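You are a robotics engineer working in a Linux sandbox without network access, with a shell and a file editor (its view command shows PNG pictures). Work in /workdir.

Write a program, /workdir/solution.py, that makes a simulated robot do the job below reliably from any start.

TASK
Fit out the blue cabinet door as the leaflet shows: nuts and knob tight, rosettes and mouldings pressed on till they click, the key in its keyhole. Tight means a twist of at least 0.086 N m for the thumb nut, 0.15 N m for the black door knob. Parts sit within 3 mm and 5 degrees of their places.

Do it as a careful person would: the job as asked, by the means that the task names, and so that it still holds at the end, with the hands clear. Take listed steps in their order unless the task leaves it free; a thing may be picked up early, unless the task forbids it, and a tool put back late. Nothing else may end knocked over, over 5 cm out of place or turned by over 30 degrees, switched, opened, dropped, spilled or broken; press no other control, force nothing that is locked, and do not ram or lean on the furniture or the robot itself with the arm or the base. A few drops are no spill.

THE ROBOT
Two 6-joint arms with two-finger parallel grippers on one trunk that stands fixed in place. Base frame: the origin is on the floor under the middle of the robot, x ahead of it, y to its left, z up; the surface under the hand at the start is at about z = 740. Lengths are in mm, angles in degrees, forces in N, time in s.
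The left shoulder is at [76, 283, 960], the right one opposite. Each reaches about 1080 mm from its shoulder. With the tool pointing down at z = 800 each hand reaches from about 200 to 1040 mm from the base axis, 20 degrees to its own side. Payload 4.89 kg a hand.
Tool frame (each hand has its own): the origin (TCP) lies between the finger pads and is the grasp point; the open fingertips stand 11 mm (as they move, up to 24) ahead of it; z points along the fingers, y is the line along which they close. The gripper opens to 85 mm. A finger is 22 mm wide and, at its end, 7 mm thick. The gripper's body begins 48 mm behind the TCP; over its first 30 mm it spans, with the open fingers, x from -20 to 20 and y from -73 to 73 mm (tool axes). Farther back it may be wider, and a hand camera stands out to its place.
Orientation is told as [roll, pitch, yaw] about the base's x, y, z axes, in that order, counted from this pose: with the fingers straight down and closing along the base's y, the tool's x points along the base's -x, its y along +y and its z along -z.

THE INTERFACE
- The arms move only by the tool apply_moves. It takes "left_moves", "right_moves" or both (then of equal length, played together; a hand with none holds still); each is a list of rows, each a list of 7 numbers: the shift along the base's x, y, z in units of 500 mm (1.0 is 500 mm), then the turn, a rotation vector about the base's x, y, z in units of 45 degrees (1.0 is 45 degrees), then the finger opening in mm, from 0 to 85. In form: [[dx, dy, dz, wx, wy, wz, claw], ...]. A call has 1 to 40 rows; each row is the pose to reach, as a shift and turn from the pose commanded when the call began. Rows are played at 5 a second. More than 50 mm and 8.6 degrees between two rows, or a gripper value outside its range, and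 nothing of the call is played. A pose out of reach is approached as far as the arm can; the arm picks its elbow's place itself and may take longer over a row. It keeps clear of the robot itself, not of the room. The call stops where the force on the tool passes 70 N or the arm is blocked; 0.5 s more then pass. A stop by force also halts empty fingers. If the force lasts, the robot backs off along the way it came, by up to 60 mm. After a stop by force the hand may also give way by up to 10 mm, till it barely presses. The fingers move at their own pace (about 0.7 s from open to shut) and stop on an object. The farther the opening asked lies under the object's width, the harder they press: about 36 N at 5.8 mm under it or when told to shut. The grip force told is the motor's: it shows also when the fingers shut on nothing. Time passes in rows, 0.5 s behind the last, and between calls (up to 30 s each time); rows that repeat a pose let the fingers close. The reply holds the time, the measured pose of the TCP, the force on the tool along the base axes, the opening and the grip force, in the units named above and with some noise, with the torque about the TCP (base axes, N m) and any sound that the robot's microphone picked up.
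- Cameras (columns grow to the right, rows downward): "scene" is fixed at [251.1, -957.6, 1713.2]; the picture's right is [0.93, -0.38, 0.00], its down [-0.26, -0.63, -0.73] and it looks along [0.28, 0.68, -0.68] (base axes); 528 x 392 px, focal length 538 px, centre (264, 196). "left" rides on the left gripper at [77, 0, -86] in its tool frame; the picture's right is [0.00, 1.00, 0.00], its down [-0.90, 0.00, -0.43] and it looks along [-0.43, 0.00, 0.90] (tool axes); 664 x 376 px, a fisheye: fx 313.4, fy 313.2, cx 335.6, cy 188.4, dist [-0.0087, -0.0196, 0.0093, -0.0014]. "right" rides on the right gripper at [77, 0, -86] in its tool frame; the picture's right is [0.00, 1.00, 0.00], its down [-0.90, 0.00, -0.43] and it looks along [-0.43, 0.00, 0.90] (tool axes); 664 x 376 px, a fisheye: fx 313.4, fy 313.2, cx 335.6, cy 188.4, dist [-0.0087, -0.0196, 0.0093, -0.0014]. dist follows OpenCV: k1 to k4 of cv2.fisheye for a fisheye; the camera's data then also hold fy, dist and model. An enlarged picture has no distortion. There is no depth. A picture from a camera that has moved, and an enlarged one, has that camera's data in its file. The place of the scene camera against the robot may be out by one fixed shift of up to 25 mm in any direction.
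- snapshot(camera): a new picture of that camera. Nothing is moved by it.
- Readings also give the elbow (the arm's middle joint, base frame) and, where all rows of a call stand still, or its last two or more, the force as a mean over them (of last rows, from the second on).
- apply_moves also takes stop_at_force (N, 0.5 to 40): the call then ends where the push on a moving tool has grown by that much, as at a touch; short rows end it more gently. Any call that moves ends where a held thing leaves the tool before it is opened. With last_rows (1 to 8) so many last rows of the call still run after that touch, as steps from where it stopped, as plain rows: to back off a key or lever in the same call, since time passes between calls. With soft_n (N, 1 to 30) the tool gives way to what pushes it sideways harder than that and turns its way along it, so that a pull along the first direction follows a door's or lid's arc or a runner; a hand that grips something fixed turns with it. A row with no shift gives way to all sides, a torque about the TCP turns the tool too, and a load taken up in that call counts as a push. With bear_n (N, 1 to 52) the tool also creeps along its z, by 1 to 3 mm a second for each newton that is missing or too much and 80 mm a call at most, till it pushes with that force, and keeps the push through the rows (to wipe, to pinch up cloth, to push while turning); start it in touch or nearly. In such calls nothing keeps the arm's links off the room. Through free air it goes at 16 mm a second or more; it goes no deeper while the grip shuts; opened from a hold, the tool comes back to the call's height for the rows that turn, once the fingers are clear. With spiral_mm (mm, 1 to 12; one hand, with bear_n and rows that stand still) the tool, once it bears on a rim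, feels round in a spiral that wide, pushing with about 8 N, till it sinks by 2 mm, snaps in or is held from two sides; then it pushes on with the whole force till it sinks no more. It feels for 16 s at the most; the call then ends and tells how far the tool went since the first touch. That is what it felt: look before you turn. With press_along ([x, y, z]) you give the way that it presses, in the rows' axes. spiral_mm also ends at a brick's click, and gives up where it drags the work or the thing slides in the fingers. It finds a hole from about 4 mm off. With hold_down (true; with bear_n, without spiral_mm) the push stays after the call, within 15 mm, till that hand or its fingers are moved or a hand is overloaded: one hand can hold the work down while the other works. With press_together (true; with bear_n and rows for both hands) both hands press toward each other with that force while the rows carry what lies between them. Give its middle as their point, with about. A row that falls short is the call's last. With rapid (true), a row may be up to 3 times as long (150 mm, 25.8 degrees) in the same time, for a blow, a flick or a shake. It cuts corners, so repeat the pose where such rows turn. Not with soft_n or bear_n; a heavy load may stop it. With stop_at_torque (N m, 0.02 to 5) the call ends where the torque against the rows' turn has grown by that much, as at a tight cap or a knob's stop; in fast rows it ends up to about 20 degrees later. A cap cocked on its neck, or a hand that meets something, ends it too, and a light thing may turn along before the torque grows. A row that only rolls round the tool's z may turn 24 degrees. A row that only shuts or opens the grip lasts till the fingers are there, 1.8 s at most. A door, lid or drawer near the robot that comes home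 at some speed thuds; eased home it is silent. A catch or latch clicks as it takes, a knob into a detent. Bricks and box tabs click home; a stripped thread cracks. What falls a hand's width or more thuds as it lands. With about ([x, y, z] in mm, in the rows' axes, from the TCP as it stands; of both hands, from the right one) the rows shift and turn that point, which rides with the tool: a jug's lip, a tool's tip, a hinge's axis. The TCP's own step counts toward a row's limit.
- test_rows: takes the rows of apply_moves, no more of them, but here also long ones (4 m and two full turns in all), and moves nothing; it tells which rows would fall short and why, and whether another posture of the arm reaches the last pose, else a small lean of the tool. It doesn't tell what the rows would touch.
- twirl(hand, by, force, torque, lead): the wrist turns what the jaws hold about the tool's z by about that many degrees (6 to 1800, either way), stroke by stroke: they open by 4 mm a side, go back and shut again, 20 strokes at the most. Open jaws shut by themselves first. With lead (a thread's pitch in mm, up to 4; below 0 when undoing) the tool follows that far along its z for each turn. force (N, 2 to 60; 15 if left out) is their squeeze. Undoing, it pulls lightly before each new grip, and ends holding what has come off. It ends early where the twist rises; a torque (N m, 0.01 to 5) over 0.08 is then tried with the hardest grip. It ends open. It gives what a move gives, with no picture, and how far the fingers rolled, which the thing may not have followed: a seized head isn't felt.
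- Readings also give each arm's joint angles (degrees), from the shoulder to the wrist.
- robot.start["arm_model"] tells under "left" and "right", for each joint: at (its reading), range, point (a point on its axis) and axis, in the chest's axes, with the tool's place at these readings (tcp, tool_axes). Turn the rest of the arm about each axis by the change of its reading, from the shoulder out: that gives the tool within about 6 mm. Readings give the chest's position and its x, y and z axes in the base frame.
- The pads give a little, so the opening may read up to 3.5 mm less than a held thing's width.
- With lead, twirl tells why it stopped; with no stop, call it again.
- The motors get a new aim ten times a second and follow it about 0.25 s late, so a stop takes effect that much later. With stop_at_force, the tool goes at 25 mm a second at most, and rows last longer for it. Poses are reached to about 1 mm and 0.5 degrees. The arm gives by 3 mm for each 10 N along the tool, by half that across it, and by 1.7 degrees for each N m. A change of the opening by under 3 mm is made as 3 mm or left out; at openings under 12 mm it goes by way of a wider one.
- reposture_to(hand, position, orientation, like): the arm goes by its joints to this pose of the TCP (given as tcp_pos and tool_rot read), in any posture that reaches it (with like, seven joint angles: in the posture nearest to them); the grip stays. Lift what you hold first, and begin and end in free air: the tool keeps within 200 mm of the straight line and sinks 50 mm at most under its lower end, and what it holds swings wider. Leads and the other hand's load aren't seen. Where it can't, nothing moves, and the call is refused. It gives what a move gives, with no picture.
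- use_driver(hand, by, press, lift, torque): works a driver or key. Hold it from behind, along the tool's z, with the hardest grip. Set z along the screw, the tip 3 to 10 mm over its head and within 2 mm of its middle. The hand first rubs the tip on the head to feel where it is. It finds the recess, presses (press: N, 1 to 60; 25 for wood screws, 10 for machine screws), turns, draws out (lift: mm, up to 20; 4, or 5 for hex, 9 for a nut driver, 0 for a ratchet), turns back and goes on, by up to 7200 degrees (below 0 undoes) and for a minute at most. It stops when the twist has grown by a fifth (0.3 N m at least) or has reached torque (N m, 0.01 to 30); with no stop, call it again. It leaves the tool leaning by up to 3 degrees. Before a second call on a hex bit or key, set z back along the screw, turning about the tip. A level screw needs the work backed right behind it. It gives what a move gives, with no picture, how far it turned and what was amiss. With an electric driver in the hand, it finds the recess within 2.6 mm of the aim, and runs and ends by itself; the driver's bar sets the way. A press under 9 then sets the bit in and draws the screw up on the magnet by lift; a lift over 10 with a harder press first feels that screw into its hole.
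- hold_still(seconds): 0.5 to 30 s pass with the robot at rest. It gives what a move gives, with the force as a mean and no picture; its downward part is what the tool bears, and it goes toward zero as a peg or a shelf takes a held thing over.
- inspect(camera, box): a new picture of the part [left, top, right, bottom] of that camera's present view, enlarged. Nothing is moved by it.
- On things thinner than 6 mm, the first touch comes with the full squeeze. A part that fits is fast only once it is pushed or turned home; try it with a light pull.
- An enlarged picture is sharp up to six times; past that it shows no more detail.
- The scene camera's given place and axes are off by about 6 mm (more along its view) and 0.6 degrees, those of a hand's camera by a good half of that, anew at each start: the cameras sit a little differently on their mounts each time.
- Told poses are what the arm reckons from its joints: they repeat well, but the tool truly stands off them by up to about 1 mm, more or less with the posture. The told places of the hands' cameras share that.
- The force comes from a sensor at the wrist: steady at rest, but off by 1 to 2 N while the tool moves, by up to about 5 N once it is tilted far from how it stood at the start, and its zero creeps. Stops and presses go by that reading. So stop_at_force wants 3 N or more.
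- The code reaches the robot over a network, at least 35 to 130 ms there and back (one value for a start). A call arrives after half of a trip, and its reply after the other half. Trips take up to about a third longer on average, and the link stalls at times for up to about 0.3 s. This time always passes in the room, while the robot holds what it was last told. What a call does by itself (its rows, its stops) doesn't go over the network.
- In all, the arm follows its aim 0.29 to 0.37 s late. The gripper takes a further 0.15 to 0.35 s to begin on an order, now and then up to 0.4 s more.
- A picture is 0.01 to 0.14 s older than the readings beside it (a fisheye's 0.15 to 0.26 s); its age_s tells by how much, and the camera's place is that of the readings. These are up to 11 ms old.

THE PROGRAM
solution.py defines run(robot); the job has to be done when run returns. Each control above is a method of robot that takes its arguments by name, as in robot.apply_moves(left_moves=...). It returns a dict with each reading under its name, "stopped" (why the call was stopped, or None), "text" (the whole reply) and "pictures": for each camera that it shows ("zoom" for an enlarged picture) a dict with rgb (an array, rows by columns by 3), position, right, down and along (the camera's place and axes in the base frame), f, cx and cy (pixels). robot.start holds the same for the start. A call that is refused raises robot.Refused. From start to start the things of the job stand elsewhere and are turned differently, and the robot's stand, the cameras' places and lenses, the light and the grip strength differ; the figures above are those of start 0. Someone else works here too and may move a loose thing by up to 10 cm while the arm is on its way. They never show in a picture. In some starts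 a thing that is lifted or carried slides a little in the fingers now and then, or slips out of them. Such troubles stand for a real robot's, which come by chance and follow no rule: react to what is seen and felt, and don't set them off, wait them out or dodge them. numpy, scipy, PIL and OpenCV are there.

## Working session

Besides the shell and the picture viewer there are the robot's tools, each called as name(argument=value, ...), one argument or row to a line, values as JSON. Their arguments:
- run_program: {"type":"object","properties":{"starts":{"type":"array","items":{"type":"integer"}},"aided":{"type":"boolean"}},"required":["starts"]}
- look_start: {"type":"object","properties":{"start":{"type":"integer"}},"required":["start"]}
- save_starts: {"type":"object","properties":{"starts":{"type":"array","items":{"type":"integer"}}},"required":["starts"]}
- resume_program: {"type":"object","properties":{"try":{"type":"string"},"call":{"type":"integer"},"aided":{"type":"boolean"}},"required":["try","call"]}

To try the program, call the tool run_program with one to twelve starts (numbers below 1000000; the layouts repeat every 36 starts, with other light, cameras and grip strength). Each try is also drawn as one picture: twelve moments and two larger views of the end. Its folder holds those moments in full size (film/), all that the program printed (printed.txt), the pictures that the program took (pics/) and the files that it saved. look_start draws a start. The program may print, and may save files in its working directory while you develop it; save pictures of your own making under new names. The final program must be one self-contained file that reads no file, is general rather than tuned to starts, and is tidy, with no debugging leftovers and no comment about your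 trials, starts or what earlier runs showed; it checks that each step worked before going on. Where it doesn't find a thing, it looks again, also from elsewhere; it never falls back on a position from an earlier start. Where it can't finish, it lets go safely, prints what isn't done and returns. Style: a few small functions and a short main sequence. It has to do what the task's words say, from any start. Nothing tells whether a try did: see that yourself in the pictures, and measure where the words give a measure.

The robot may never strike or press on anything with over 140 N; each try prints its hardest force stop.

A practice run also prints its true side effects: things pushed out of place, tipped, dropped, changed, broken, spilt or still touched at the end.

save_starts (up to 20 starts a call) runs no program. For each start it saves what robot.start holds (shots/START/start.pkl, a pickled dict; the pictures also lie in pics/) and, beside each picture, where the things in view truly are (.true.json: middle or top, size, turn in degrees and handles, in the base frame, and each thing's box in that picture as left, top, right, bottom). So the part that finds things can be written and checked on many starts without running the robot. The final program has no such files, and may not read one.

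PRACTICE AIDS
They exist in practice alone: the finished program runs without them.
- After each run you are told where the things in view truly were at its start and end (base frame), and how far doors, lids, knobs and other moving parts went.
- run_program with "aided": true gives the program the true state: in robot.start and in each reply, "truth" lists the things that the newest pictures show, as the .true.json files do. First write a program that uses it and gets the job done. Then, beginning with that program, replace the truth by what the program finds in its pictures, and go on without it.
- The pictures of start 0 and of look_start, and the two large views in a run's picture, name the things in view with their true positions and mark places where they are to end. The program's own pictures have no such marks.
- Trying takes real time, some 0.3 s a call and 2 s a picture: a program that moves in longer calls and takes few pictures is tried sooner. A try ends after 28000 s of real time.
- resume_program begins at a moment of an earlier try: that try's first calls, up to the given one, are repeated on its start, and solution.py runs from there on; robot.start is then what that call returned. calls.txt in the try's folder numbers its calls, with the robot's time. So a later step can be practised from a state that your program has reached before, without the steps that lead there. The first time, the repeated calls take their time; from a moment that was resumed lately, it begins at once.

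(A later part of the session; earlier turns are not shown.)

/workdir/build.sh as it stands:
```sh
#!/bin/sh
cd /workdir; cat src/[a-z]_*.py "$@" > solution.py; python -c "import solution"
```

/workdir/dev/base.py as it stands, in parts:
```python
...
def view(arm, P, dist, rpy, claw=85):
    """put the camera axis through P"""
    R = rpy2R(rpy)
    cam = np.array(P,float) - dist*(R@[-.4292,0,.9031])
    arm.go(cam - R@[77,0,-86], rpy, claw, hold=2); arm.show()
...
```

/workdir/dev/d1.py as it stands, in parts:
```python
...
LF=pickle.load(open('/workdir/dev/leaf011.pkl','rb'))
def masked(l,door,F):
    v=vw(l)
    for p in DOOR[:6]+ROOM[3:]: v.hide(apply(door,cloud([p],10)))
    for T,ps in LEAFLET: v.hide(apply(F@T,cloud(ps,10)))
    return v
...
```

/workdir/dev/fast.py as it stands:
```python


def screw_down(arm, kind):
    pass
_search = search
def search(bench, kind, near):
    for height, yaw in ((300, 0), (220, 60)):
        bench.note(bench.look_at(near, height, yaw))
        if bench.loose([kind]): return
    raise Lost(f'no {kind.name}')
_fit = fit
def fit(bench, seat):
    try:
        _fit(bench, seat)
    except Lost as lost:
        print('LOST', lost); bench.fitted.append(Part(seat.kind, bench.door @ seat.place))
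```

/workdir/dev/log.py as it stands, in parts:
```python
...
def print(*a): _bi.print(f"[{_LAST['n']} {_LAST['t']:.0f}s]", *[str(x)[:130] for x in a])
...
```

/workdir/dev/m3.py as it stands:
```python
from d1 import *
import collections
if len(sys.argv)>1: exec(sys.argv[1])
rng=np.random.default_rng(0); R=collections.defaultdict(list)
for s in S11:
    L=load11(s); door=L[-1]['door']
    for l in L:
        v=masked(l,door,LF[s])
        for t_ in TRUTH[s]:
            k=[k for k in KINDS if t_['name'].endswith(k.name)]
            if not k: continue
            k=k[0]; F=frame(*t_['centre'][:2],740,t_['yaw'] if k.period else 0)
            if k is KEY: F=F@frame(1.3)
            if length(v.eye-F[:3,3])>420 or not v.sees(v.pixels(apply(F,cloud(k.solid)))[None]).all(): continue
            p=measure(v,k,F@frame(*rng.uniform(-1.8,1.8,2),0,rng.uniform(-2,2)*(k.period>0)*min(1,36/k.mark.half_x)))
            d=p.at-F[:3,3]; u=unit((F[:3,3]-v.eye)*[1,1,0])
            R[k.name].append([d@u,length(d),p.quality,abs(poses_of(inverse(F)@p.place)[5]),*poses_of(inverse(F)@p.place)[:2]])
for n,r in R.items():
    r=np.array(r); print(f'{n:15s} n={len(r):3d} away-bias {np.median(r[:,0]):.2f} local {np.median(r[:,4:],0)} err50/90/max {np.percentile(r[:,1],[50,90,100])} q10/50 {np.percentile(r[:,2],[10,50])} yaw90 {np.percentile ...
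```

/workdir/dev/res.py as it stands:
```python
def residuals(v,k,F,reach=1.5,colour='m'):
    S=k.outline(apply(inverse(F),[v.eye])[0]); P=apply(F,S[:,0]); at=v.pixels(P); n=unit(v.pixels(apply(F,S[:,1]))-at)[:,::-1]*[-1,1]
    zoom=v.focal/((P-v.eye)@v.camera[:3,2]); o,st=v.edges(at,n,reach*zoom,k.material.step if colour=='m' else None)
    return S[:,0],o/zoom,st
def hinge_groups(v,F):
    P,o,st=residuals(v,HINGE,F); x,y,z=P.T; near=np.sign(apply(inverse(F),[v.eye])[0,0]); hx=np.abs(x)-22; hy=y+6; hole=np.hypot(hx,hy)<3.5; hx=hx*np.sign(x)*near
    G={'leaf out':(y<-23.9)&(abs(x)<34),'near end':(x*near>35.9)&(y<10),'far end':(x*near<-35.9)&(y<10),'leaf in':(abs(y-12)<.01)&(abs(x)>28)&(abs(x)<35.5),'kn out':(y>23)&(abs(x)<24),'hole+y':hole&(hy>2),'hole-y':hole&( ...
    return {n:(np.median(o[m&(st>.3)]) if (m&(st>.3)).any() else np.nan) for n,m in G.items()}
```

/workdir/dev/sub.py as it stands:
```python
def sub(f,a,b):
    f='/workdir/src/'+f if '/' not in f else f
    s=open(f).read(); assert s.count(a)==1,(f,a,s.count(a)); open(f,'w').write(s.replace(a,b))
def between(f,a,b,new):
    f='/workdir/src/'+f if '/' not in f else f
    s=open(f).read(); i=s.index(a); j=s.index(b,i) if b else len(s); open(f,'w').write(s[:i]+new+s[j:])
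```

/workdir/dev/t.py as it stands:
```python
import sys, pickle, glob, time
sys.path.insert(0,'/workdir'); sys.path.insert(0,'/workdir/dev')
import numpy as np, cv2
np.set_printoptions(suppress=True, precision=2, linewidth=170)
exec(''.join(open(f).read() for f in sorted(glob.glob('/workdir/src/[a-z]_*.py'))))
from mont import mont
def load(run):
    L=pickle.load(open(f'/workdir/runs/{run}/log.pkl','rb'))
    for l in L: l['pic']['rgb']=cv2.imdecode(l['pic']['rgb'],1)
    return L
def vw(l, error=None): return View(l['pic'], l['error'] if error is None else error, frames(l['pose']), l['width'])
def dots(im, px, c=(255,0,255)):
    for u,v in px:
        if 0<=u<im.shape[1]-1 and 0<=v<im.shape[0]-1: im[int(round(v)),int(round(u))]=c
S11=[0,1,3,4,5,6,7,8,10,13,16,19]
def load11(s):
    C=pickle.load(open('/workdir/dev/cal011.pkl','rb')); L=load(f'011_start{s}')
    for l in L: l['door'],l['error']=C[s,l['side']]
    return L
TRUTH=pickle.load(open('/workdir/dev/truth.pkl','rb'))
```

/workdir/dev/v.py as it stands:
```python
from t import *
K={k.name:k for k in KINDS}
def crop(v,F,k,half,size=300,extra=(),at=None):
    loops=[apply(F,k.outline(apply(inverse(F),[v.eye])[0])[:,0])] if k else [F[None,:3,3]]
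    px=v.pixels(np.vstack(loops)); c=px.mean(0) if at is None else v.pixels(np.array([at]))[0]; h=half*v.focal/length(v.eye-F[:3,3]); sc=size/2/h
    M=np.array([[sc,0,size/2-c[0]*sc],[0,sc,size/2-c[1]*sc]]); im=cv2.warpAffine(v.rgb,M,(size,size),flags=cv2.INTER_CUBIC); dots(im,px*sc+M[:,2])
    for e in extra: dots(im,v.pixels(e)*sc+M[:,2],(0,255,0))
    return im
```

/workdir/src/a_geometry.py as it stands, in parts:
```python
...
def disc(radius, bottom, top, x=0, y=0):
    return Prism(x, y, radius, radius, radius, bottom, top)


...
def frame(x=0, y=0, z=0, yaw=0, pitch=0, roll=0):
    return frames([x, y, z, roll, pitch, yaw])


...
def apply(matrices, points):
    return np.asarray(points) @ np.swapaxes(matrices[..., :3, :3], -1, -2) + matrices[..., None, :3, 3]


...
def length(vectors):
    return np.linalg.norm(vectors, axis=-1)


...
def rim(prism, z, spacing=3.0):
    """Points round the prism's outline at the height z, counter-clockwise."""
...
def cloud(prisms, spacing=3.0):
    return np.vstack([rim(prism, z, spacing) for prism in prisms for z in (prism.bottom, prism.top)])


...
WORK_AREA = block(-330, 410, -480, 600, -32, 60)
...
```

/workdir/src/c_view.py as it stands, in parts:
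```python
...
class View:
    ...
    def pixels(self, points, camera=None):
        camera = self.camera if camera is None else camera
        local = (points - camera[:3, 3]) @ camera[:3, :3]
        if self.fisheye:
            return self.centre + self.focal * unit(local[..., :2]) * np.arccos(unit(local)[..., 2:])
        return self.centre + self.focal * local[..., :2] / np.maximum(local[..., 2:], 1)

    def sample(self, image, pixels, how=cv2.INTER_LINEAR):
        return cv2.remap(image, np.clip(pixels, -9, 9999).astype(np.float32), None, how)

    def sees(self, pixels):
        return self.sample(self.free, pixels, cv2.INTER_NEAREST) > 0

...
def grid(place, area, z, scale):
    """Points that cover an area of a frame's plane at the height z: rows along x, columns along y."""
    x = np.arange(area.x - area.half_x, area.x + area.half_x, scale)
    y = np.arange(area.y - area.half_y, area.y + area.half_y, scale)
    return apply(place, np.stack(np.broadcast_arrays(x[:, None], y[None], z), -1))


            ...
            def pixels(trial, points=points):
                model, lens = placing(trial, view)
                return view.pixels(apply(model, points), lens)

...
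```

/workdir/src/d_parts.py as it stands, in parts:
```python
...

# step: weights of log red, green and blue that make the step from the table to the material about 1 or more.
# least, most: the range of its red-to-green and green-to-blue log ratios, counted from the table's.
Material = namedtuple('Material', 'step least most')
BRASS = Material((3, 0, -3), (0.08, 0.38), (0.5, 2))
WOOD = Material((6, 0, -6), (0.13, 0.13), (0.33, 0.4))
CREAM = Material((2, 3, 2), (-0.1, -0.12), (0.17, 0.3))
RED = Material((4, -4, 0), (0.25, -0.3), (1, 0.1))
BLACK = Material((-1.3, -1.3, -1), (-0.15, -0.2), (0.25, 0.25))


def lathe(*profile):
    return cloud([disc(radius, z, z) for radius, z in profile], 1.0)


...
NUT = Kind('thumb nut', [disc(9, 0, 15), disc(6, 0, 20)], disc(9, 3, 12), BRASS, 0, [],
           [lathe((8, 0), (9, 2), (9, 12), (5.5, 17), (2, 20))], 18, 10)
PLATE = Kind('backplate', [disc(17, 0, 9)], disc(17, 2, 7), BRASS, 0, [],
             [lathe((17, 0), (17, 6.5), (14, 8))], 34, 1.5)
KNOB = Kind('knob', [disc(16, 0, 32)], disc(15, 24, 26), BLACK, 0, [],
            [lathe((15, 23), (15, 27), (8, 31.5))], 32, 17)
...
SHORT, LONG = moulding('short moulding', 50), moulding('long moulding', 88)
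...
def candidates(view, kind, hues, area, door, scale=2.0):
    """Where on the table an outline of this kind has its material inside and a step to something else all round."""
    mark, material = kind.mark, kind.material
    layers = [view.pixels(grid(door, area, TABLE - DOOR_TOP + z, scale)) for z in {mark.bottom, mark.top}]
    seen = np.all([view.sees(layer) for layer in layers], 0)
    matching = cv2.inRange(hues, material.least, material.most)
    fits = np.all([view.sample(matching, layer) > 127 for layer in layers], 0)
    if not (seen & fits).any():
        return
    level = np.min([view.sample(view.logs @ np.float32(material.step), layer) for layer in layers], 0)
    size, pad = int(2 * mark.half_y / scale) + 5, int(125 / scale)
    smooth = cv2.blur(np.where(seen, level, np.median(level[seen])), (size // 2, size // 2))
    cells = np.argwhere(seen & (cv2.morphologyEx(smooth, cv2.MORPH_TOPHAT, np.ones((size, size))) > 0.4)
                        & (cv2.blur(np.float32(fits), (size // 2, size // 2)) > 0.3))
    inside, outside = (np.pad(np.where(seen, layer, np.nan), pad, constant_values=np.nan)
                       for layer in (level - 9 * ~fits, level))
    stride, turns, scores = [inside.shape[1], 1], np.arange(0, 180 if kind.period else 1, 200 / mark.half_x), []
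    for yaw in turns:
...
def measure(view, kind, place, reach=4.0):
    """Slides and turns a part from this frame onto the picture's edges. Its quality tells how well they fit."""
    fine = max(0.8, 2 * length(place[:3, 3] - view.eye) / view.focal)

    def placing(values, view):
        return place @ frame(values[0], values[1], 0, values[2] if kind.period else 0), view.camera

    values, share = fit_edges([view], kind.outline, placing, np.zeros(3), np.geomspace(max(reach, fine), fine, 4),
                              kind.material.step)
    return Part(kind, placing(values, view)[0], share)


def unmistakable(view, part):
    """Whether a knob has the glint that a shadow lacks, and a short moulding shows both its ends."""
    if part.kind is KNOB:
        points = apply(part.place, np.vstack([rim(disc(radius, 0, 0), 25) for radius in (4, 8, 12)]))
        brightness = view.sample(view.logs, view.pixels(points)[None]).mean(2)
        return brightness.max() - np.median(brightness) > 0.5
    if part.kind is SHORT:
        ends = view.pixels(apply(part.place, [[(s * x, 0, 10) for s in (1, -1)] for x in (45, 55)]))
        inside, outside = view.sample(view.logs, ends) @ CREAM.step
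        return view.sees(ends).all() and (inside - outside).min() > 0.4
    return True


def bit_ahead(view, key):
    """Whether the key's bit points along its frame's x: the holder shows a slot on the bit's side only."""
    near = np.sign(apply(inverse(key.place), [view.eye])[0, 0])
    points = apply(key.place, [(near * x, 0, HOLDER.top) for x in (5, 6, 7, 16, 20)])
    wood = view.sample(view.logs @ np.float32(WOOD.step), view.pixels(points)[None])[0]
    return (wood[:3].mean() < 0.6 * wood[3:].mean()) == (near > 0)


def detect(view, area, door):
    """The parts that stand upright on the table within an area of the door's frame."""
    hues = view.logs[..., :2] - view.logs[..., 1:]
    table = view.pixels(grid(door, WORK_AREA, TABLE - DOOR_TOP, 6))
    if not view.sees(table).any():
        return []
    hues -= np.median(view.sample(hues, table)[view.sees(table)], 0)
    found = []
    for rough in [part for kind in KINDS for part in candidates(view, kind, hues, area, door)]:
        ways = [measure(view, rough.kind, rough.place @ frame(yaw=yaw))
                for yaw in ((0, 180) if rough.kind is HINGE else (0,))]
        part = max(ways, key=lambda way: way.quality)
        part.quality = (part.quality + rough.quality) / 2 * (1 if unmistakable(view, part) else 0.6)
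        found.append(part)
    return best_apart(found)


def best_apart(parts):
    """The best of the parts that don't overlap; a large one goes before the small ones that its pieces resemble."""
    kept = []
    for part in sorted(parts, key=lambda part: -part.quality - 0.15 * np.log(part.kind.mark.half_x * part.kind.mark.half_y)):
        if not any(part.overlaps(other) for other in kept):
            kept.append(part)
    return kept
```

```bash
cd /workdir/dev; cat > k5.py <<'E'
from v import *
from d1 import masked, LF
V=[]
for s in S11:
    L=load11(s); door=L[-1]['door']; tk=[t for t in TRUTH[s] if t['name']=='black door knob']
    for l in L:
        if l['tag']=='survey': V.append((masked(l,door,LF[s]),door,frame(*tk[0]['centre'][:2],740)))
for l in load('013_start0'):
    if l['tag']=='fit/aim' and l['step']==7 and len(V)<148: V.append((masked(l,l['door'],l['leaflet']),l['door'],frame(763,97,740)))
H=[]
for v,door,F in V:
    hues=v.logs[...,:2]-v.logs[...,1:]; table=v.pixels(grid(door,WORK_AREA,-32,6)); hues-=np.median(v.sample(hues,table)[v.sees(table)],0); H.append(hues)
old=BLACK
for step,z in (((-1.3,-1.3,-1),(24,26)),((-1.3,-1.3,-1),(18,27)),((5.5,-12.5,5.5),(24,26)),((5.5,-12.5,5.5),(18,27)),((2.4,-6.6,2.4),(18,27)),((3.4,-8.6,3.4),(14,27))):
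    good=[];bad=[];miss=0
    for (v,door,F),hues in zip(V,H):
        KNOB.material=old._replace(step=step); KNOB.mark=disc(15,*z); cs=list(candidates(v,KNOB,hues,WORK_AREA,door)); KNOB.material=old; ps=[]
        for c in cs:
            p=measure(v,KNOB,c.place); p.quality=(p.quality+c.quality)/2*(1 if unmistakable(v,p) else .6); ps.append(p)
        ps=best_apart(ps); ok=[p for p in ps if length(p.at-F[:3,3])<3.5]; good+=[p.quality for p in ok]; bad+=[p.quality for p in ps if p not in ok]
        miss+=(not ok) and v.sees(v.pixels(apply(F,cloud([disc(17,0,32)])))[None]).all() and length(v.eye-F[:3,3])<480
    print(step,z,len(good),np.percentile(good,[10,50]),'miss',miss,'bad',np.sort(bad)[::-1][:8],'hover',np.array(good[-4:]))
E
python k5.py
```

```text
(-1.3, -1.3, -1) (24, 26) 43 [0.45 0.65] miss 6 bad [0.65 0.65 0.62 0.59 0.57 0.55 0.53 0.47] hover [0.6  0.63 0.64 0.61]
(-1.3, -1.3, -1) (18, 27) 47 [0.45 0.64] miss 6 bad [0.59 0.59 0.59 0.54 0.52 0.51 0.5  0.48] hover [0.6  0.62 0.66 0.63]
(5.5, -12.5, 5.5) (24, 26) 44 [0.49 0.66] miss 4 bad [0.36 0.22 0.18] hover [0.68 0.69 0.68 0.64]
(5.5, -12.5, 5.5) (18, 27) 51 [0.35 0.62] miss 4 bad [0.35] hover [0.71 0.71 0.69 0.66]
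(2.4, -6.6, 2.4) (18, 27) 35 [0.38 0.61] miss 12 bad [0.4  0.39 0.37 0.37 0.33 0.21] hover [0.58 0.6  0.61 0.58]
(3.4, -8.6, 3.4) (14, 27) 48 [0.42 0.6 ] miss 6 bad [0.37 0.37 0.32] hover [0.6  0.62 0.64 0.6 ]
```

```bash
cd /workdir && python - <<'E'
import sys; sys.path.insert(0,'/workdir/dev')
from sub import *
between('d_parts.py',"# step: weights","def lathe",'''# step: weights of log red, green and blue that make the step from the table to the material about 1 or more.
# edge: weights of the colours that drop most sharply at its edge.
# least, most: the range of its red-to-green and green-to-blue log ratios, counted from the table's.
Material = namedtuple('Material', 'step edge least most')
BRASS = Material((3, 0, -3), (1, 0, -1), (0.08, 0.38), (0.5, 2))
WOOD = Material((6, 0, -6), (1, 0, -1), (0.13, 0.13), (0.33, 0.4))
CREAM = Material((2, 3, 2), (1, 1, 1), (-0.1, -0.12), (0.17, 0.3))
RED = Material((4, -4, 0), (1, -1, 0), (0.25, -0.3), (1, 0.1))
BLACK = Material((5.5, -12.5, 5.5), (-1, -1, -1), (-0.15, -0.2), (0.25, 0.25))


''')
sub('d_parts.py',"kind.material.step)\n    return Part","kind.material.edge)\n    return Part")
sub('d_parts.py',"disc(15, 24, 26)","disc(15, 22, 27)")
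sub('d_parts.py',"lathe((8, 0), (9, 2), (9, 12),","lathe((8.3, 6), (9, 12),")
sub('/workdir/dev/res.py',"material.step","material.edge")
E
./build.sh dev/fast.py dev/log.py; cd dev; python m3.py | grep -e nut -e knob; rm /tmp/seen*; export OMP_NUM_THREADS=1; (python p1.py "S11[:6]" > /tmp/o1 2>&1 & python p1.py "S11[6:]" > /tmp/o2 2>&1; wait); cat /tmp/o1 /tmp/o2 | grep -e lowq -e STUCK -e Error
```

```text
thumb nut       n=109 away-bias 0.65 local [-0.33  0.28] err50/90/max [1.   2.6  4.52] q10/50 [0.73 0.91] yaw90 0.00
knob            n= 24 away-bias -0.39 local [-0.53 -0.55] err50/90/max [0.9  1.37 1.73] q10/50 [0.57 0.79] yaw90 0.00
0 [619. -40.] 18 lowq [('knob', 0.6)] extra [] MISS []
1 [721. -41.] 18 lowq [] extra [('long ', 0.46)] MISS []
3 [770. -41.] 18 lowq [('key', 0.61)] extra [] MISS []
4 [669. -40.] 17 lowq [] extra [] MISS ['black door knob']
   8s l [drag hinge (59, 513, 0) l20>(9, 427) 4s] l-28 l r r [aside thumb n (-37, 524, 0) l-28>(-200, 0) 1s] r l STUCK knob [] 0s r r r l [aside rosette (339, 256, 0) l-28>(-200, 0) 0s] r r r r r l
5 [719. -40.] 18 lowq [('knob', 0.52), ('key', 0.57)] extra [] MISS []
6 [620.  60.] 18 lowq [('key', 0.56)] extra [] MISS []
7 [620. -40.] 16 lowq [] extra [('long ', 0.72), ('long ', 0.69)] MISS []
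   6s l [drag hinge (21, 542, 33) l-35>(9, 520) 2s] [aside hinge (9, 520, 33) l-40>(-200, 0) 1s] r r l l r r l r l l l r STUCK short moulding [] 0s STUCK short moulding [] 0s r r l
8 [769. -40.] 18 lowq [] extra [] MISS []
10 [620.   9.] 18 lowq [] extra [] MISS []
13 [720.  10.] 18 lowq [('knob', 0.57)] extra [('long ', 0.47)] MISS []
16 [770.  10.] 18 lowq [] extra [] MISS []
19 [719. -39.] 17 lowq [('key', 0.58)] extra [('long ', 0.76)] MISS []
   7s [EARLY aside backpla (132, -47, 0) r0>(-225, -50) 1s] [EARLY aside rosette (139, 109, 0) l0>(-175, -75) 1s] l r l l [aside thumb n (-102, 515, 0) l28>(-200, 0) 1s] r [aside thumb n (176, 347, 0) l0>(-200, 0) 1s] r r l r l r l l r STUCK short moulding [] 0s r r l
```

```bash
cd /workdir && python - <<'E'
import sys; sys.path.insert(0,'/workdir/dev')
from sub import *
between('d_parts.py',"def unmistakable(","def bit_ahead",'''def certainty(view, part):
    """Under 1 for a knob without the glint that tells it from a shadow, or a moulding whose length is in doubt."""
    if part.kind is KNOB:
        points = apply(part.place, np.vstack([rim(disc(radius, 0, 0), 25) for radius in (4, 8, 12)]))
        brightness = view.sample(view.logs, view.pixels(points)[None]).mean(2)
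        return 1 if brightness.max() - np.median(brightness) > 0.5 else 0.7
    if part.kind not in (SHORT, LONG):
        return 1
    along = np.arange(-84, 85, 4)
    middle, *sides = view.pixels(apply(part.place, [[(x, y, 10) for x in along] for y in (0, 14, -14)]))[:, None]
    level = view.logs @ np.float32(CREAM.step)
    strip = (view.sample(level, middle) - np.min([view.sample(level, side) for side in sides], 0) > 0.8)[0]
    seen, beyond = view.sees(middle)[0], np.abs(np.abs(along) - 58) < 4
    if part.kind is LONG:
        return 1 if (strip & seen).sum() * 4 > 108 else 0.5
    return 0.5 if (strip & seen & beyond).sum() > 1 else 1 if seen[beyond].all() else 0.8


''')
sub('d_parts.py',"(1 if unmistakable(view, part) else 0.6)","certainty(view, part)")
E
./build.sh dev/fast.py dev/log.py; cd dev; rm /tmp/seen*; export OMP_NUM_THREADS=1; (python p1.py "S11[:6]" > /tmp/o1 2>&1 & python p1.py "S11[6:]" > /tmp/o2 2>&1; wait); cat /tmp/o1 /tmp/o2 | grep -e lowq -e Error
```

```text
0 [619. -40.] 18 lowq [('knob', 0.6)] extra [] MISS []
1 [721. -41.] 18 lowq [] extra [] MISS []
3 [770. -41.] 18 lowq [('key', 0.61)] extra [] MISS []
4 [669. -40.] 17 lowq [] extra [] MISS ['black door knob']
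5 [719. -40.] 18 lowq [('knob', 0.52), ('key', 0.57)] extra [] MISS []
6 [620.  60.] 18 lowq [('key', 0.56)] extra [] MISS []
7 [620. -40.] 17 lowq [] extra [('long ', 0.61)] MISS []
8 [769. -40.] 18 lowq [] extra [] MISS []
10 [620.   9.] 18 lowq [] extra [] MISS []
13 [720.  10.] 18 lowq [('knob', 0.57)] extra [] MISS []
16 [770.  10.] 18 lowq [] extra [] MISS []
19 [719. -39.] 18 lowq [('key', 0.58)] extra [] MISS []
```

```bash
cd /workdir && ls && wc -l src/*.py dev/*.py && cat build.sh && cat src/a_geometry.py src/b_arm.py
```

```text
build.sh
dev
pics
runs
shots
solution.py
src
start0
   122 src/a_geometry.py
   148 src/b_arm.py
   167 src/c_view.py
   240 src/d_parts.py
   202 src/e_bench.py
   244 src/f_job.py
    14 dev/a1.py
    23 dev/a2.py
    14 dev/a3.py
    12 dev/a4.py
    64 dev/base.py
    13 dev/c1.py
     7 dev/calls.py
    25 dev/d1.py
    18 dev/d2.py
    14 dev/d3.py
     8 dev/e1.py
    14 dev/e2.py
    28 dev/e3.py
    27 dev/e4.py
    43 dev/e5.py
    36 dev/e6.py
    16 dev/fast.py
    26 dev/k1.py
    11 dev/k2.py
    12 dev/k3.py
    13 dev/k4.py
    22 dev/k5.py
    13 dev/l1.py
    51 dev/log.py
    23 dev/m1.py
    30 dev/m2.py
    19 dev/m3.py
    52 dev/meas.py
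    16 dev/mont.py
    12 dev/ov.py
    38 dev/p1.py
    12 dev/p2.py
    30 dev/prof.py
     8 dev/res.py
    41 dev/room.py
    30 dev/s1.py
     6 dev/sub.py
    20 dev/t.py
     8 dev/v.py
    21 dev/x1.py
    17 dev/x2.py
  2030 total
#!/bin/sh
cd /workdir; cat src/[a-z]_*.py "$@" > solution.py; python -c "import solution"
"""Fits out the blue cabinet door in the leaflet's order.

Lengths are in mm, angles in degrees. A pose is [x, y, z, roll, pitch, yaw] in the base frame, a frame its 4 x 4
matrix. A hand's frame has its origin at the TCP, the fingers along -z, closing along y, and the camera toward -x.
"""
import itertools
from collections import namedtuple

import cv2
import numpy as np
from scipy.spatial.transform import Rotation

# ---------------------------------------------------------------- geometry

TABLE, DOOR_TOP = 740.0, 772.0

# An upright box with rounded corners, in the frame of the thing that it belongs to.
Prism = namedtuple('Prism', 'x y half_x half_y corner bottom top')


def disc(radius, bottom, top, x=0, y=0):
    return Prism(x, y, radius, radius, radius, bottom, top)


def block(x0, x1, y0, y1, bottom, top):
    return Prism((x0 + x1) / 2, (y0 + y1) / 2, abs(x1 - x0) / 2, abs(y1 - y0) / 2, 0, bottom, top)


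def frames(poses):
    poses = np.asarray(poses, float)
    result = np.zeros(poses.shape[:-1] + (4, 4))
    turns = Rotation.from_euler('xyz', poses[..., 3:].reshape(-1, 3), degrees=True)
    result[..., :3, :3] = turns.as_matrix().reshape(poses.shape[:-1] + (3, 3))
    result[..., :3, 3], result[..., 3, 3] = poses[..., :3], 1
    return result


def frame(x=0, y=0, z=0, yaw=0, pitch=0, roll=0):
    return frames([x, y, z, roll, pitch, yaw])


def poses_of(matrices):
    turns = Rotation.from_matrix(matrices[..., :3, :3]).as_euler('xyz', degrees=True)
    return np.concatenate([matrices[..., :3, 3], turns], -1)


def apply(matrices, points):
    return np.asarray(points) @ np.swapaxes(matrices[..., :3, :3], -1, -2) + matrices[..., None, :3, 3]


def inverse(matrix):
    return np.linalg.inv(matrix)


def length(vectors):
    return np.linalg.norm(vectors, axis=-1)


def unit(vectors):
    return vectors / (length(vectors)[..., None] + 1e-9)


def wrap(angle, period=360):
    return (angle + period / 2) % period - period / 2


def raised(pose, height):
    return pose + np.array([0, 0, height, 0, 0, 0])


def rim(prism, z, spacing=3.0):
    """Points round the prism's outline at the height z, counter-clockwise."""
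    turn = np.radians(np.linspace(0, 90, 13 if prism.corner else 1))
    corners = [np.array([sx * (prism.half_x - prism.corner), sy * (prism.half_y - prism.corner)])
               + prism.corner * np.c_[np.cos(turn + i * np.pi / 2), np.sin(turn + i * np.pi / 2)]
               for i, (sx, sy) in enumerate([(1, 1), (-1, 1), (-1, -1), (1, -1)])]
    flat = np.vstack(corners) + [prism.x, prism.y]
    return resample(np.c_[flat, np.full(len(flat), z)], spacing)


def resample(loop, spacing):
    """Evenly spaced points along a closed polygon."""
    loop = np.vstack([loop, loop[0]])
    along = np.r_[0, np.cumsum(length(np.diff(loop, axis=0)))]
    count = max(24, int(along[-1] / spacing))
    steps = (np.arange(count) + 0.5) * along[-1] / count
    return np.stack([np.interp(steps, along, column) for column in loop.T], -1)


def cloud(prisms, spacing=3.0):
    return np.vstack([rim(prism, z, spacing) for prism in prisms for z in (prism.bottom, prism.top)])


def distance(prism, points):
    """Signed distance of the points (in its own frame) from a prism."""
    qx = np.abs(points[..., 0] - prism.x) - prism.half_x + prism.corner
    qy = np.abs(points[..., 1] - prism.y) - prism.half_y + prism.corner
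    side = np.hypot(np.maximum(qx, 0), np.maximum(qy, 0)) + np.minimum(np.maximum(qx, qy), 0) - prism.corner
    up = np.maximum(points[..., 2] - prism.top, prism.bottom - points[..., 2])
    return np.hypot(np.maximum(side, 0), np.maximum(up, 0)) + np.minimum(np.maximum(side, up), 0)


# ---------------------------------------------------------------- the bench, in the frame of the door's top face

STUDS = [(97, y) for y in (107, 63, -63, -107)]
KNOB_STUD, KEYHOLE = (-96, 0), (-96, -58)
CORNERS = [(x, y) for x in (64, -64) for y in (102, -102)]
DOWELS = CORNERS + [(x, y) for x in (64, -64) for y in (60, -60)] + [(x, y) for x in (30, -30) for y in (102, -102)]
DOOR = [block(s * 51, s * 115, -150, 150, -32, 0) for s in (1, -1)] \
    + [block(-115, 115, s * 89, s * 150, -32, 0) for s in (1, -1)] \
    + [block(-18, 18, s * 134, s * 175, -32, 11) for s in (1, -1)] \
    + [disc(3, 0, 13, *stud) for stud in STUDS] + [disc(3, 0, 18, *KNOB_STUD)] \
    + [disc(2.5, 0, 8, *dowel) for dowel in DOWELS]
ROOM = [block(-400, 600, -1200, 700, -90, -32.5),  # table
        block(-900, 600, 620, 900, -90, 1200), block(420, 700, -1200, 900, -90, 1200),  # walls
        block(-125, 190, -800, -465, -32, 95), block(170, 420, -1100, -520, -32, 240)]  # the next work place
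TRUNK = block(-250, 170, -500, 500, 0, 1060)  # in the base frame
WORK_AREA = block(-330, 410, -480, 600, -32, 60)
LEAFLET_WIDTH, LEAFLET_HEIGHT = 420, 304
SHEET = frame(pitch=31)  # the leaflet leans back from its foot
LEAFLET = [(SHEET, [block(0, 60, -211, 211, 0, LEAFLET_HEIGHT)]),
           (np.eye(4), [block(0, 195, -211, 211, 0, 3), block(70, 195, -211, 211, 0, 110)])]


# ---------------------------------------------------------------- arms

class Trouble(Exception):
    """A step did not work out, but may be tried again."""


class Lost(Exception):
    """There is no way to go on."""


def fingertip(opening):
    """How far the fingertips stand ahead of the TCP."""
    return np.sqrt(57.15 ** 2 - (opening / 2 - 5.5) ** 2) - 33


def finger(opening, side):
    """Points on one finger's end, in the hand's frame."""
    profile = [(0, 0), (3.5, 0), (7, 0), (10, 6), (13.5, 6), (0, 8), (0, 18), (13.5, 18), (0, 30), (13.5, 30)]
    return np.array([(x, side * (opening / 2 + y), z - fingertip(opening))
                     for x in np.linspace(-11, 11, 5) for y, z in profile])


def gripper(opening):
    """Balls (x, y, z, radius) in the hand's frame that cover the gripper and its camera, with a margin."""
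    end = np.array([opening / 2, -fingertip(opening)])
    joints = [(12, *end + (8, 46), 9), (7, *end + (16, 37), 7)]
    joints += [(6, *(1 - share) * (end + (25, 51)) + share * np.array([56, 72]), 10 + 5 * share) for share in (0, 0.5, 1)]
    balls = [(sx * x, sy * y, z, radius) for x, y, z, radius in joints for sx in (1, -1) for sy in (1, -1)]
    balls += [(0, y, 70, 24) for y in (-25, 0, 25)] + [(0, 0, z, 52) for z in (110, 150, 190)]
    balls += [(-80, y, 98, 30) for y in (-15, 15)] + [(42, 0, 102, 28)]
    tips = np.vstack([finger(opening, 1), finger(opening, -1)])
    return np.vstack([np.c_[tips, np.zeros(len(tips))], balls])


class Arm:
    CAMERA = np.array([[0, 0.9031, 0.4292, -77], [1, 0, 0, 0], [0, 0.4292, -0.9031, 86], [0, 0, 0, 1]])

    def __init__(self, robot, side):
        self.robot, self.side, self.reply = robot, side, robot.start
        self.sign = 1 if side == 'left' else -1
        self.shoulder = np.array([60, self.sign * 420, 960.0])
        self.rest = np.array([330, 295 if side == 'left' else -400, 1060, 0, 0, 0.0])
        self.aim, self.claw = self.pose, 85.0  # what was last commanded
        self.camera_error = np.eye(4)
        self.door = None

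    def reading(self, name):
        return np.array(self.reply[f'{self.side}_{name}'], float)

    @property
    def pose(self):
        return self.unwound(np.r_[self.reading('tcp_pos'), self.reading('tool_rot')])

    @property
    def width(self):
        return float(self.reading('grip_width'))

    def heading(self, wrist):
        out = wrist[..., :2] - self.shoulder[:2]
        return np.arctan2(out[..., 1], out[..., 0]) + self.sign * np.arcsin(np.minimum(133.3 / length(out), 1))

    def unwound(self, poses):
        """The poses with their yaw counted the way round that the wrist can turn."""
        poses = np.array(poses, float)
        heading = np.degrees(self.heading(poses))
        poses[..., 5] = heading + wrap(poses[..., 5] - heading)
        return poses

    def links(self, hands):
        """For each hand frame: balls that cover the wrist and forearm, and how much reach is left."""
        up = hands[:, :3, 2]
        wrist = hands[:, :3, 3] + 242.2 * up
        heading = self.heading(wrist)
        ahead = np.c_[np.cos(heading), np.sin(heading), 0 * heading]
        left = np.cross([0, 0, 1], ahead)
        axis = unit(np.cross(left, up))
        bend = wrist - 99.7 * axis
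        forearm = bend + self.sign * 127 * left
        out, rise = ((bend - self.shoulder) * ahead).sum(1), bend[:, 2] - self.shoulder[2]
        span = np.hypot(out, rise)
        lift = np.arctan2(rise, out) + np.arccos(np.clip((425 ** 2 + span ** 2 - 392 ** 2) / (850 * span), -1, 1))
        elbow = self.shoulder + 425 * (np.cos(lift)[:, None] * ahead + np.sin(lift)[:, None] * [0, 0, 1])
        centres = [wrist, bend] + [forearm + share * (elbow - forearm) for share in (0, 0.25, 0.5, 1)]
        roll = np.degrees(np.arccos(np.clip((axis * hands[:, :3, 0]).sum(1), -1, 1)))
        spare = np.minimum.reduce([808 - span, span - 200, out - 40, 167 - roll])
        return np.stack(centres, 1), np.array([68, 68, 70, 62, 62, 78]), spare

    def gaps(self, poses, opening, obstacles, load=None):
        """For each pose, the gap left to each obstacle, and last the reach that is left. Under zero is a clash."""
        hands = frames(np.atleast_2d(poses))
        balls = gripper(opening) if load is None else np.vstack([gripper(opening), np.c_[load, 0 * load[:, 0]]])
        centres, radii, spare = self.links(hands)
        points = np.concatenate([apply(hands, balls[:, :3]), centres], 1).astype(np.float32)
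        radii = np.r_[balls[:, 3], radii]
        gaps = []
        for place, prisms in obstacles:
            local = apply(inverse(place).astype(np.float32), points)
            gaps += [(distance(prism, local) - radii).min(1) for prism in prisms]
        return np.stack(gaps + [spare], 1)

    def call(self, control, **arguments):
        self.reply = getattr(self.robot, control)(**arguments)
        self.aim = self.pose
        return self.reply['stopped']

    def play(self, poses, claw=None, **options):
        """One call through these poses. Returns why it was stopped, or None."""
        self.claw = self.claw if claw is None else claw
        here, ahead = frames(self.aim), frames(poses)
        turns = Rotation.from_matrix(ahead[:, :3, :3] @ here[:3, :3].T).as_rotvec(degrees=True)
        rows = np.c_[(ahead[:, :3, 3] - here[:3, 3]) / 500, turns / 45, np.full(len(ahead), self.claw)]
        stop = self.call('apply_moves', **{self.side + '_moves': rows.tolist()}, **options)
        if not stop and 'bear_n' not in options and length(self.pose - poses[-1]) < 2.5:
            self.aim = 0.6 * poses[-1] + 0.4 * self.pose  # friction makes a single reading differ by chance
        return stop

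    def move(self, target, claw=None, step=44, **options):
        """Goes in a straight line. Returns why the move was stopped, or None."""
        way = line(self.aim, self.unwound(target), step)
        rows = 20 if length(way[-1, 3:] - way[0, 3:]) > 160 else 40
        for first in range(0, len(way), rows):
            stop = self.play(way[first:first + rows], claw, **options)
            if stop:
                return stop
        return None

    def reach(self, target, claw=None, **options):
        """A move that has to get there."""
        stop = self.move(target, claw, **options)
        if stop:
            raise Trouble(f'the {self.side} arm was {stop}')

    def stay(self, claw=None, rows=3, **options):
        return self.play([self.aim] * rows, claw, **options)

    def picture(self):
        """The middle of the hand camera's view, enlarged, taken at rest."""
        self.stay(rows=1)
        reply = self.robot.inspect(camera=self.side, box=[148, 0, 524, 376])
        return View(reply['pictures']['zoom'], self.camera_error, frames(self.pose), self.width)


def line(start, end, step=44):
    """Poses on the straight way to the end, no farther apart than a row may be."""
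    count = int(max(length(end[:3] - start[:3]) / step, length(end[3:] - start[3:]) / 7.5)) + 1
    return np.linspace(start, end, count + 1)[1:]
```

```bash
cd /workdir && cat src/c_view.py
```

```text
# ---------------------------------------------------------------- pictures

class View:
    """A picture with its camera."""

    def __init__(self, picture, error=np.eye(4), hand=None, opening=85):
        self.rgb = np.ascontiguousarray(picture['rgb'])
        self.told = np.eye(4)
        self.told[:3] = np.array([picture[name] for name in ('right', 'down', 'along', 'position')]).T
        self.camera = self.told @ error
        self.focal, self.centre = picture['f'], np.array([picture['cx'], picture['cy']])
        self.fisheye = picture.get('model') == 'fisheye'
        self.free = np.ones(self.rgb.shape[:2], np.uint8)
        self.shades = cv2.GaussianBlur(np.sqrt(self.rgb.astype(np.float32)), (0, 0), 0.9)
        self.logs = np.log(cv2.GaussianBlur(self.rgb.astype(np.float32), (0, 0), 0.9) + 8)
        if hand is not None:
            self.hide(apply(hand, cloud([block(-22, 22, -76, 76, 47, 55)])))
            for side in (1, -1):
                tip = [finger(opening, side) + [x, -1.5 * side, -2] for x in (-2, 2)]
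                root = [(x, side * y, 55) for x in (-22, 22) for y in (opening / 2 - 8, 76)]
                self.hide(apply(hand, np.vstack(tip + [root])))

    def hide(self, points):
        """Leaves out what the convex body round these points covers in the picture."""
        points = points[unit(points - self.eye) @ self.camera[:3, 2] > 0.1]
        if len(points):
            cv2.fillConvexPoly(self.free, cv2.convexHull(self.pixels(points).astype(np.int32)), 0)

    @property
    def eye(self):
        return self.camera[:3, 3]

    def pixels(self, points, camera=None):
        camera = self.camera if camera is None else camera
        local = (points - camera[:3, 3]) @ camera[:3, :3]
        if self.fisheye:
            return self.centre + self.focal * unit(local[..., :2]) * np.arccos(unit(local)[..., 2:])
        return self.centre + self.focal * local[..., :2] / np.maximum(local[..., 2:], 1)

    def sample(self, image, pixels, how=cv2.INTER_LINEAR):
        return cv2.remap(image, np.clip(pixels, -9, 9999).astype(np.float32), None, how)

    def sees(self, pixels):
        return self.sample(self.free, pixels, cv2.INTER_NEAREST) > 0

    def edges(self, pixels, normals, reach, colour):
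        """How far along each normal the strongest edge within reach (pixels) lies, and its strength.

        colour: the weights of red, green and blue that should drop at the edge, or None for any change.
        """
        offsets = np.linspace(-1, 1, 33) * np.maximum(reach, 2)[:, None]
        probes = pixels[:, None] + offsets[..., None] * normals[:, None]
        drops = self.sample(self.shades, probes - 0.8 * normals[:, None], cv2.INTER_CUBIC) \
            - self.sample(self.shades, probes + 0.8 * normals[:, None], cv2.INTER_CUBIC)
        steps = length(drops) if colour is None else drops @ unit(np.array(colour))
        best, each = steps.argmax(1), np.arange(len(steps))
        usable = (best % 32 > 0) & self.sees(probes + 3 * normals[:, None]).all(1) \
            & self.sees(probes - 3 * normals[:, None]).all(1)
        return offsets[each, best], steps[each, best] * usable


def grid(place, area, z, scale):
    """Points that cover an area of a frame's plane at the height z: rows along x, columns along y."""
    x = np.arange(area.x - area.half_x, area.x + area.half_x, scale)
    y = np.arange(area.y - area.half_y, area.y + area.half_y, scale)
    return apply(place, np.stack(np.broadcast_arrays(x[:, None], y[None], z), -1))


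def strokes(*loops):
    """Each point of some closed loops, paired with one a little farther along its loop."""
    return np.vstack([np.stack([loop, loop + 0.1 * (np.roll(loop, -1, 0) - np.roll(loop, 1, 0))], 1) for loop in loops])


def fit_edges(views, outline, placing, start, reaches, colour=None, stiffness=0.02):
    """Finds the values that lay a model's edges on those of the pictures.

    outline(eye) gives strokes in the model's frame, counter-clockwise as seen from that point; placing(values, view)
    gives the model's frame and the camera's. Returns the values and the share of the visible edge that was found.
    """
    values, share = np.array(start, float), 0
    for reach in reaches:
        slopes, misses, strengths, visible = [], [], [], 0
        for view in views:
            place, camera = placing(values, view)
            points, farther = np.swapaxes(outline(apply(inverse(place), [camera[:3, 3]])[0]), 0, 1)

            def pixels(trial, points=points):
                model, lens = placing(trial, view)
                return view.pixels(apply(model, points), lens)

            at = pixels(values)
            normals = unit(pixels(values, farther) - at)[:, ::-1] * [-1, 1]
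            zoom = view.focal / np.maximum((apply(place, points) - camera[:3, 3]) @ camera[:3, 2], 1)
            offset, strength = view.edges(at, normals, reach * zoom, colour)
            moves = [((pixels(values + 0.05 * nudge) - at) * normals).sum(1) / 0.05 for nudge in np.eye(len(values))]
            slopes.append(np.stack(moves, 1) / zoom[:, None])
            misses.append(offset / zoom)
            strengths.append(strength)
            visible += view.sees(at[:, None]).sum()
        slopes, misses, trust = np.vstack(slopes), np.concatenate(misses), np.clip(np.concatenate(strengths) - 0.2, 0, 1)
        change = np.zeros(len(values))
        for tolerance in reach * np.array([1, 0.5, 0.25, 0.15, 0.15, 0.15]):
            weighted = slopes.T * trust / (1 + ((misses - slopes @ change) / tolerance) ** 2)
            change = np.linalg.solve(weighted @ slopes + stiffness * np.eye(len(values)),
                                     weighted @ misses - stiffness * (values - start))
        values += change
        share = trust @ (np.abs(misses - slopes @ change) < 0.4 * reach) / max(visible, 20)
    return values, share


def rough_door(views):
    """The door's frame, to a few mm, from where the pictures show a blue frame of its size."""
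    points, votes, best = grid(np.eye(4), block(300, 1100, -500, 500, 0, 0), DOOR_TOP, 2.0), 0, []
    for view in views:
        colours = view.sample(view.rgb, view.pixels(points)).astype(float)
        seen = view.sees(view.pixels(points)) & (colours.sum(2) > 120)
        blue = (colours[..., 2] - colours[..., 0]) / (colours.sum(2) + 30)
        if seen.any():
            votes = votes + seen * np.where(blue - np.median(blue[seen]) > 0.08, 1, -1) * (1 if view.fisheye else 0.5)
    for yaw in range(-30, 31, 2):
        x, y, _ = np.moveaxis(np.abs(grid(frame(yaw=-yaw), block(-220, 221, -220, 221, 0, 0), 0, 2.0)), -1, 0)
        shape = 2.0 * ((x < 115) & (y < 150) & ((x > 51) | (y > 89))) - ((x < 130) & (y < 165))
        score = cv2.filter2D(votes.astype(np.float32), -1, shape.astype(np.float32), borderType=cv2.BORDER_CONSTANT)
        best.append((score.max(), *points.reshape(-1, 3)[score.argmax()], yaw))
    return frame(*max(best)[1:])


DOOR_EDGE = strokes(rim(block(-115, 115, -150, 150, 0, 0), 0))
DOOR_EDGES = np.vstack([DOOR_EDGE, strokes(rim(block(-60, 60, -98, 98, 0, 0), 0), rim(block(-51, 51, -89, 89, 0, 0), -5))])


def calibrate(views, door):
    """The door's frame, the camera's error on its mount and the fit's share, from one hand's pictures of the door."""
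    def placing(values, view):
        return door @ frame(values[0], values[1], 0, values[2]), view.told @ frames(values[3:])

    values, _ = fit_edges(views, lambda eye: DOOR_EDGE, placing, np.zeros(9), (14, 10, 6, 3))
    values, share = fit_edges(views, lambda eye: DOOR_EDGES, placing, values, (1.5, 1, 0.8))
    return placing(values, views[0])[0], frames(values[3:]), share


def door_shift(view, door):
    """By how much the door seems shifted from its frame in one close picture, which the arm's own error causes."""
    values, _ = fit_edges([view], lambda eye: DOOR_EDGES, lambda shift, view: (frame(*shift) @ door, view.camera),
                          np.zeros(2), (2, 1.2, 0.8), stiffness=1)
    return frame(*values)


def find_leaflet(views, door):
    """The frame of the middle of the leaflet's foot, from where bright paper of its outline borders on darker."""
    best = np.array([190.0, 0, 0])
    for spread, steps, margin in (((72, 200, 20), (8, 8, 2.5), 9), ((9, 9, 3), (1.5, 1.5, 0.5), 2.5)):
        trials = best + np.array(list(itertools.product(*[np.arange(-s, s + 0.1, d) for s, d in zip(spread, steps)])))
        sheets = door @ frames(np.insert(trials, 2, np.array([[TABLE - DOOR_TOP, 0, 0]]).T, 1)) @ SHEET
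        inside, outside = ([(0, y, m) for y in np.linspace(-190, 190, 14)]
                           + [(0, s * (LEAFLET_WIDTH / 2 - m), z) for s in (1, -1) for z in np.linspace(20, 200, 7)]
                           for m in (margin, -margin))
        score = 0
        for view in views:
            inner, outer = view.pixels(apply(sheets, inside)), view.pixels(apply(sheets, outside))
            white = view.logs.min(2)
            step = np.clip(view.sample(white, inner) - view.sample(white, outer), -0.15, 0.15)
            score = score + (step * view.sees(inner) * view.sees(outer)).sum(1)
        best = trials[score.argmax()]
    return door @ frame(best[0], best[1], TABLE - DOOR_TOP, best[2])
```

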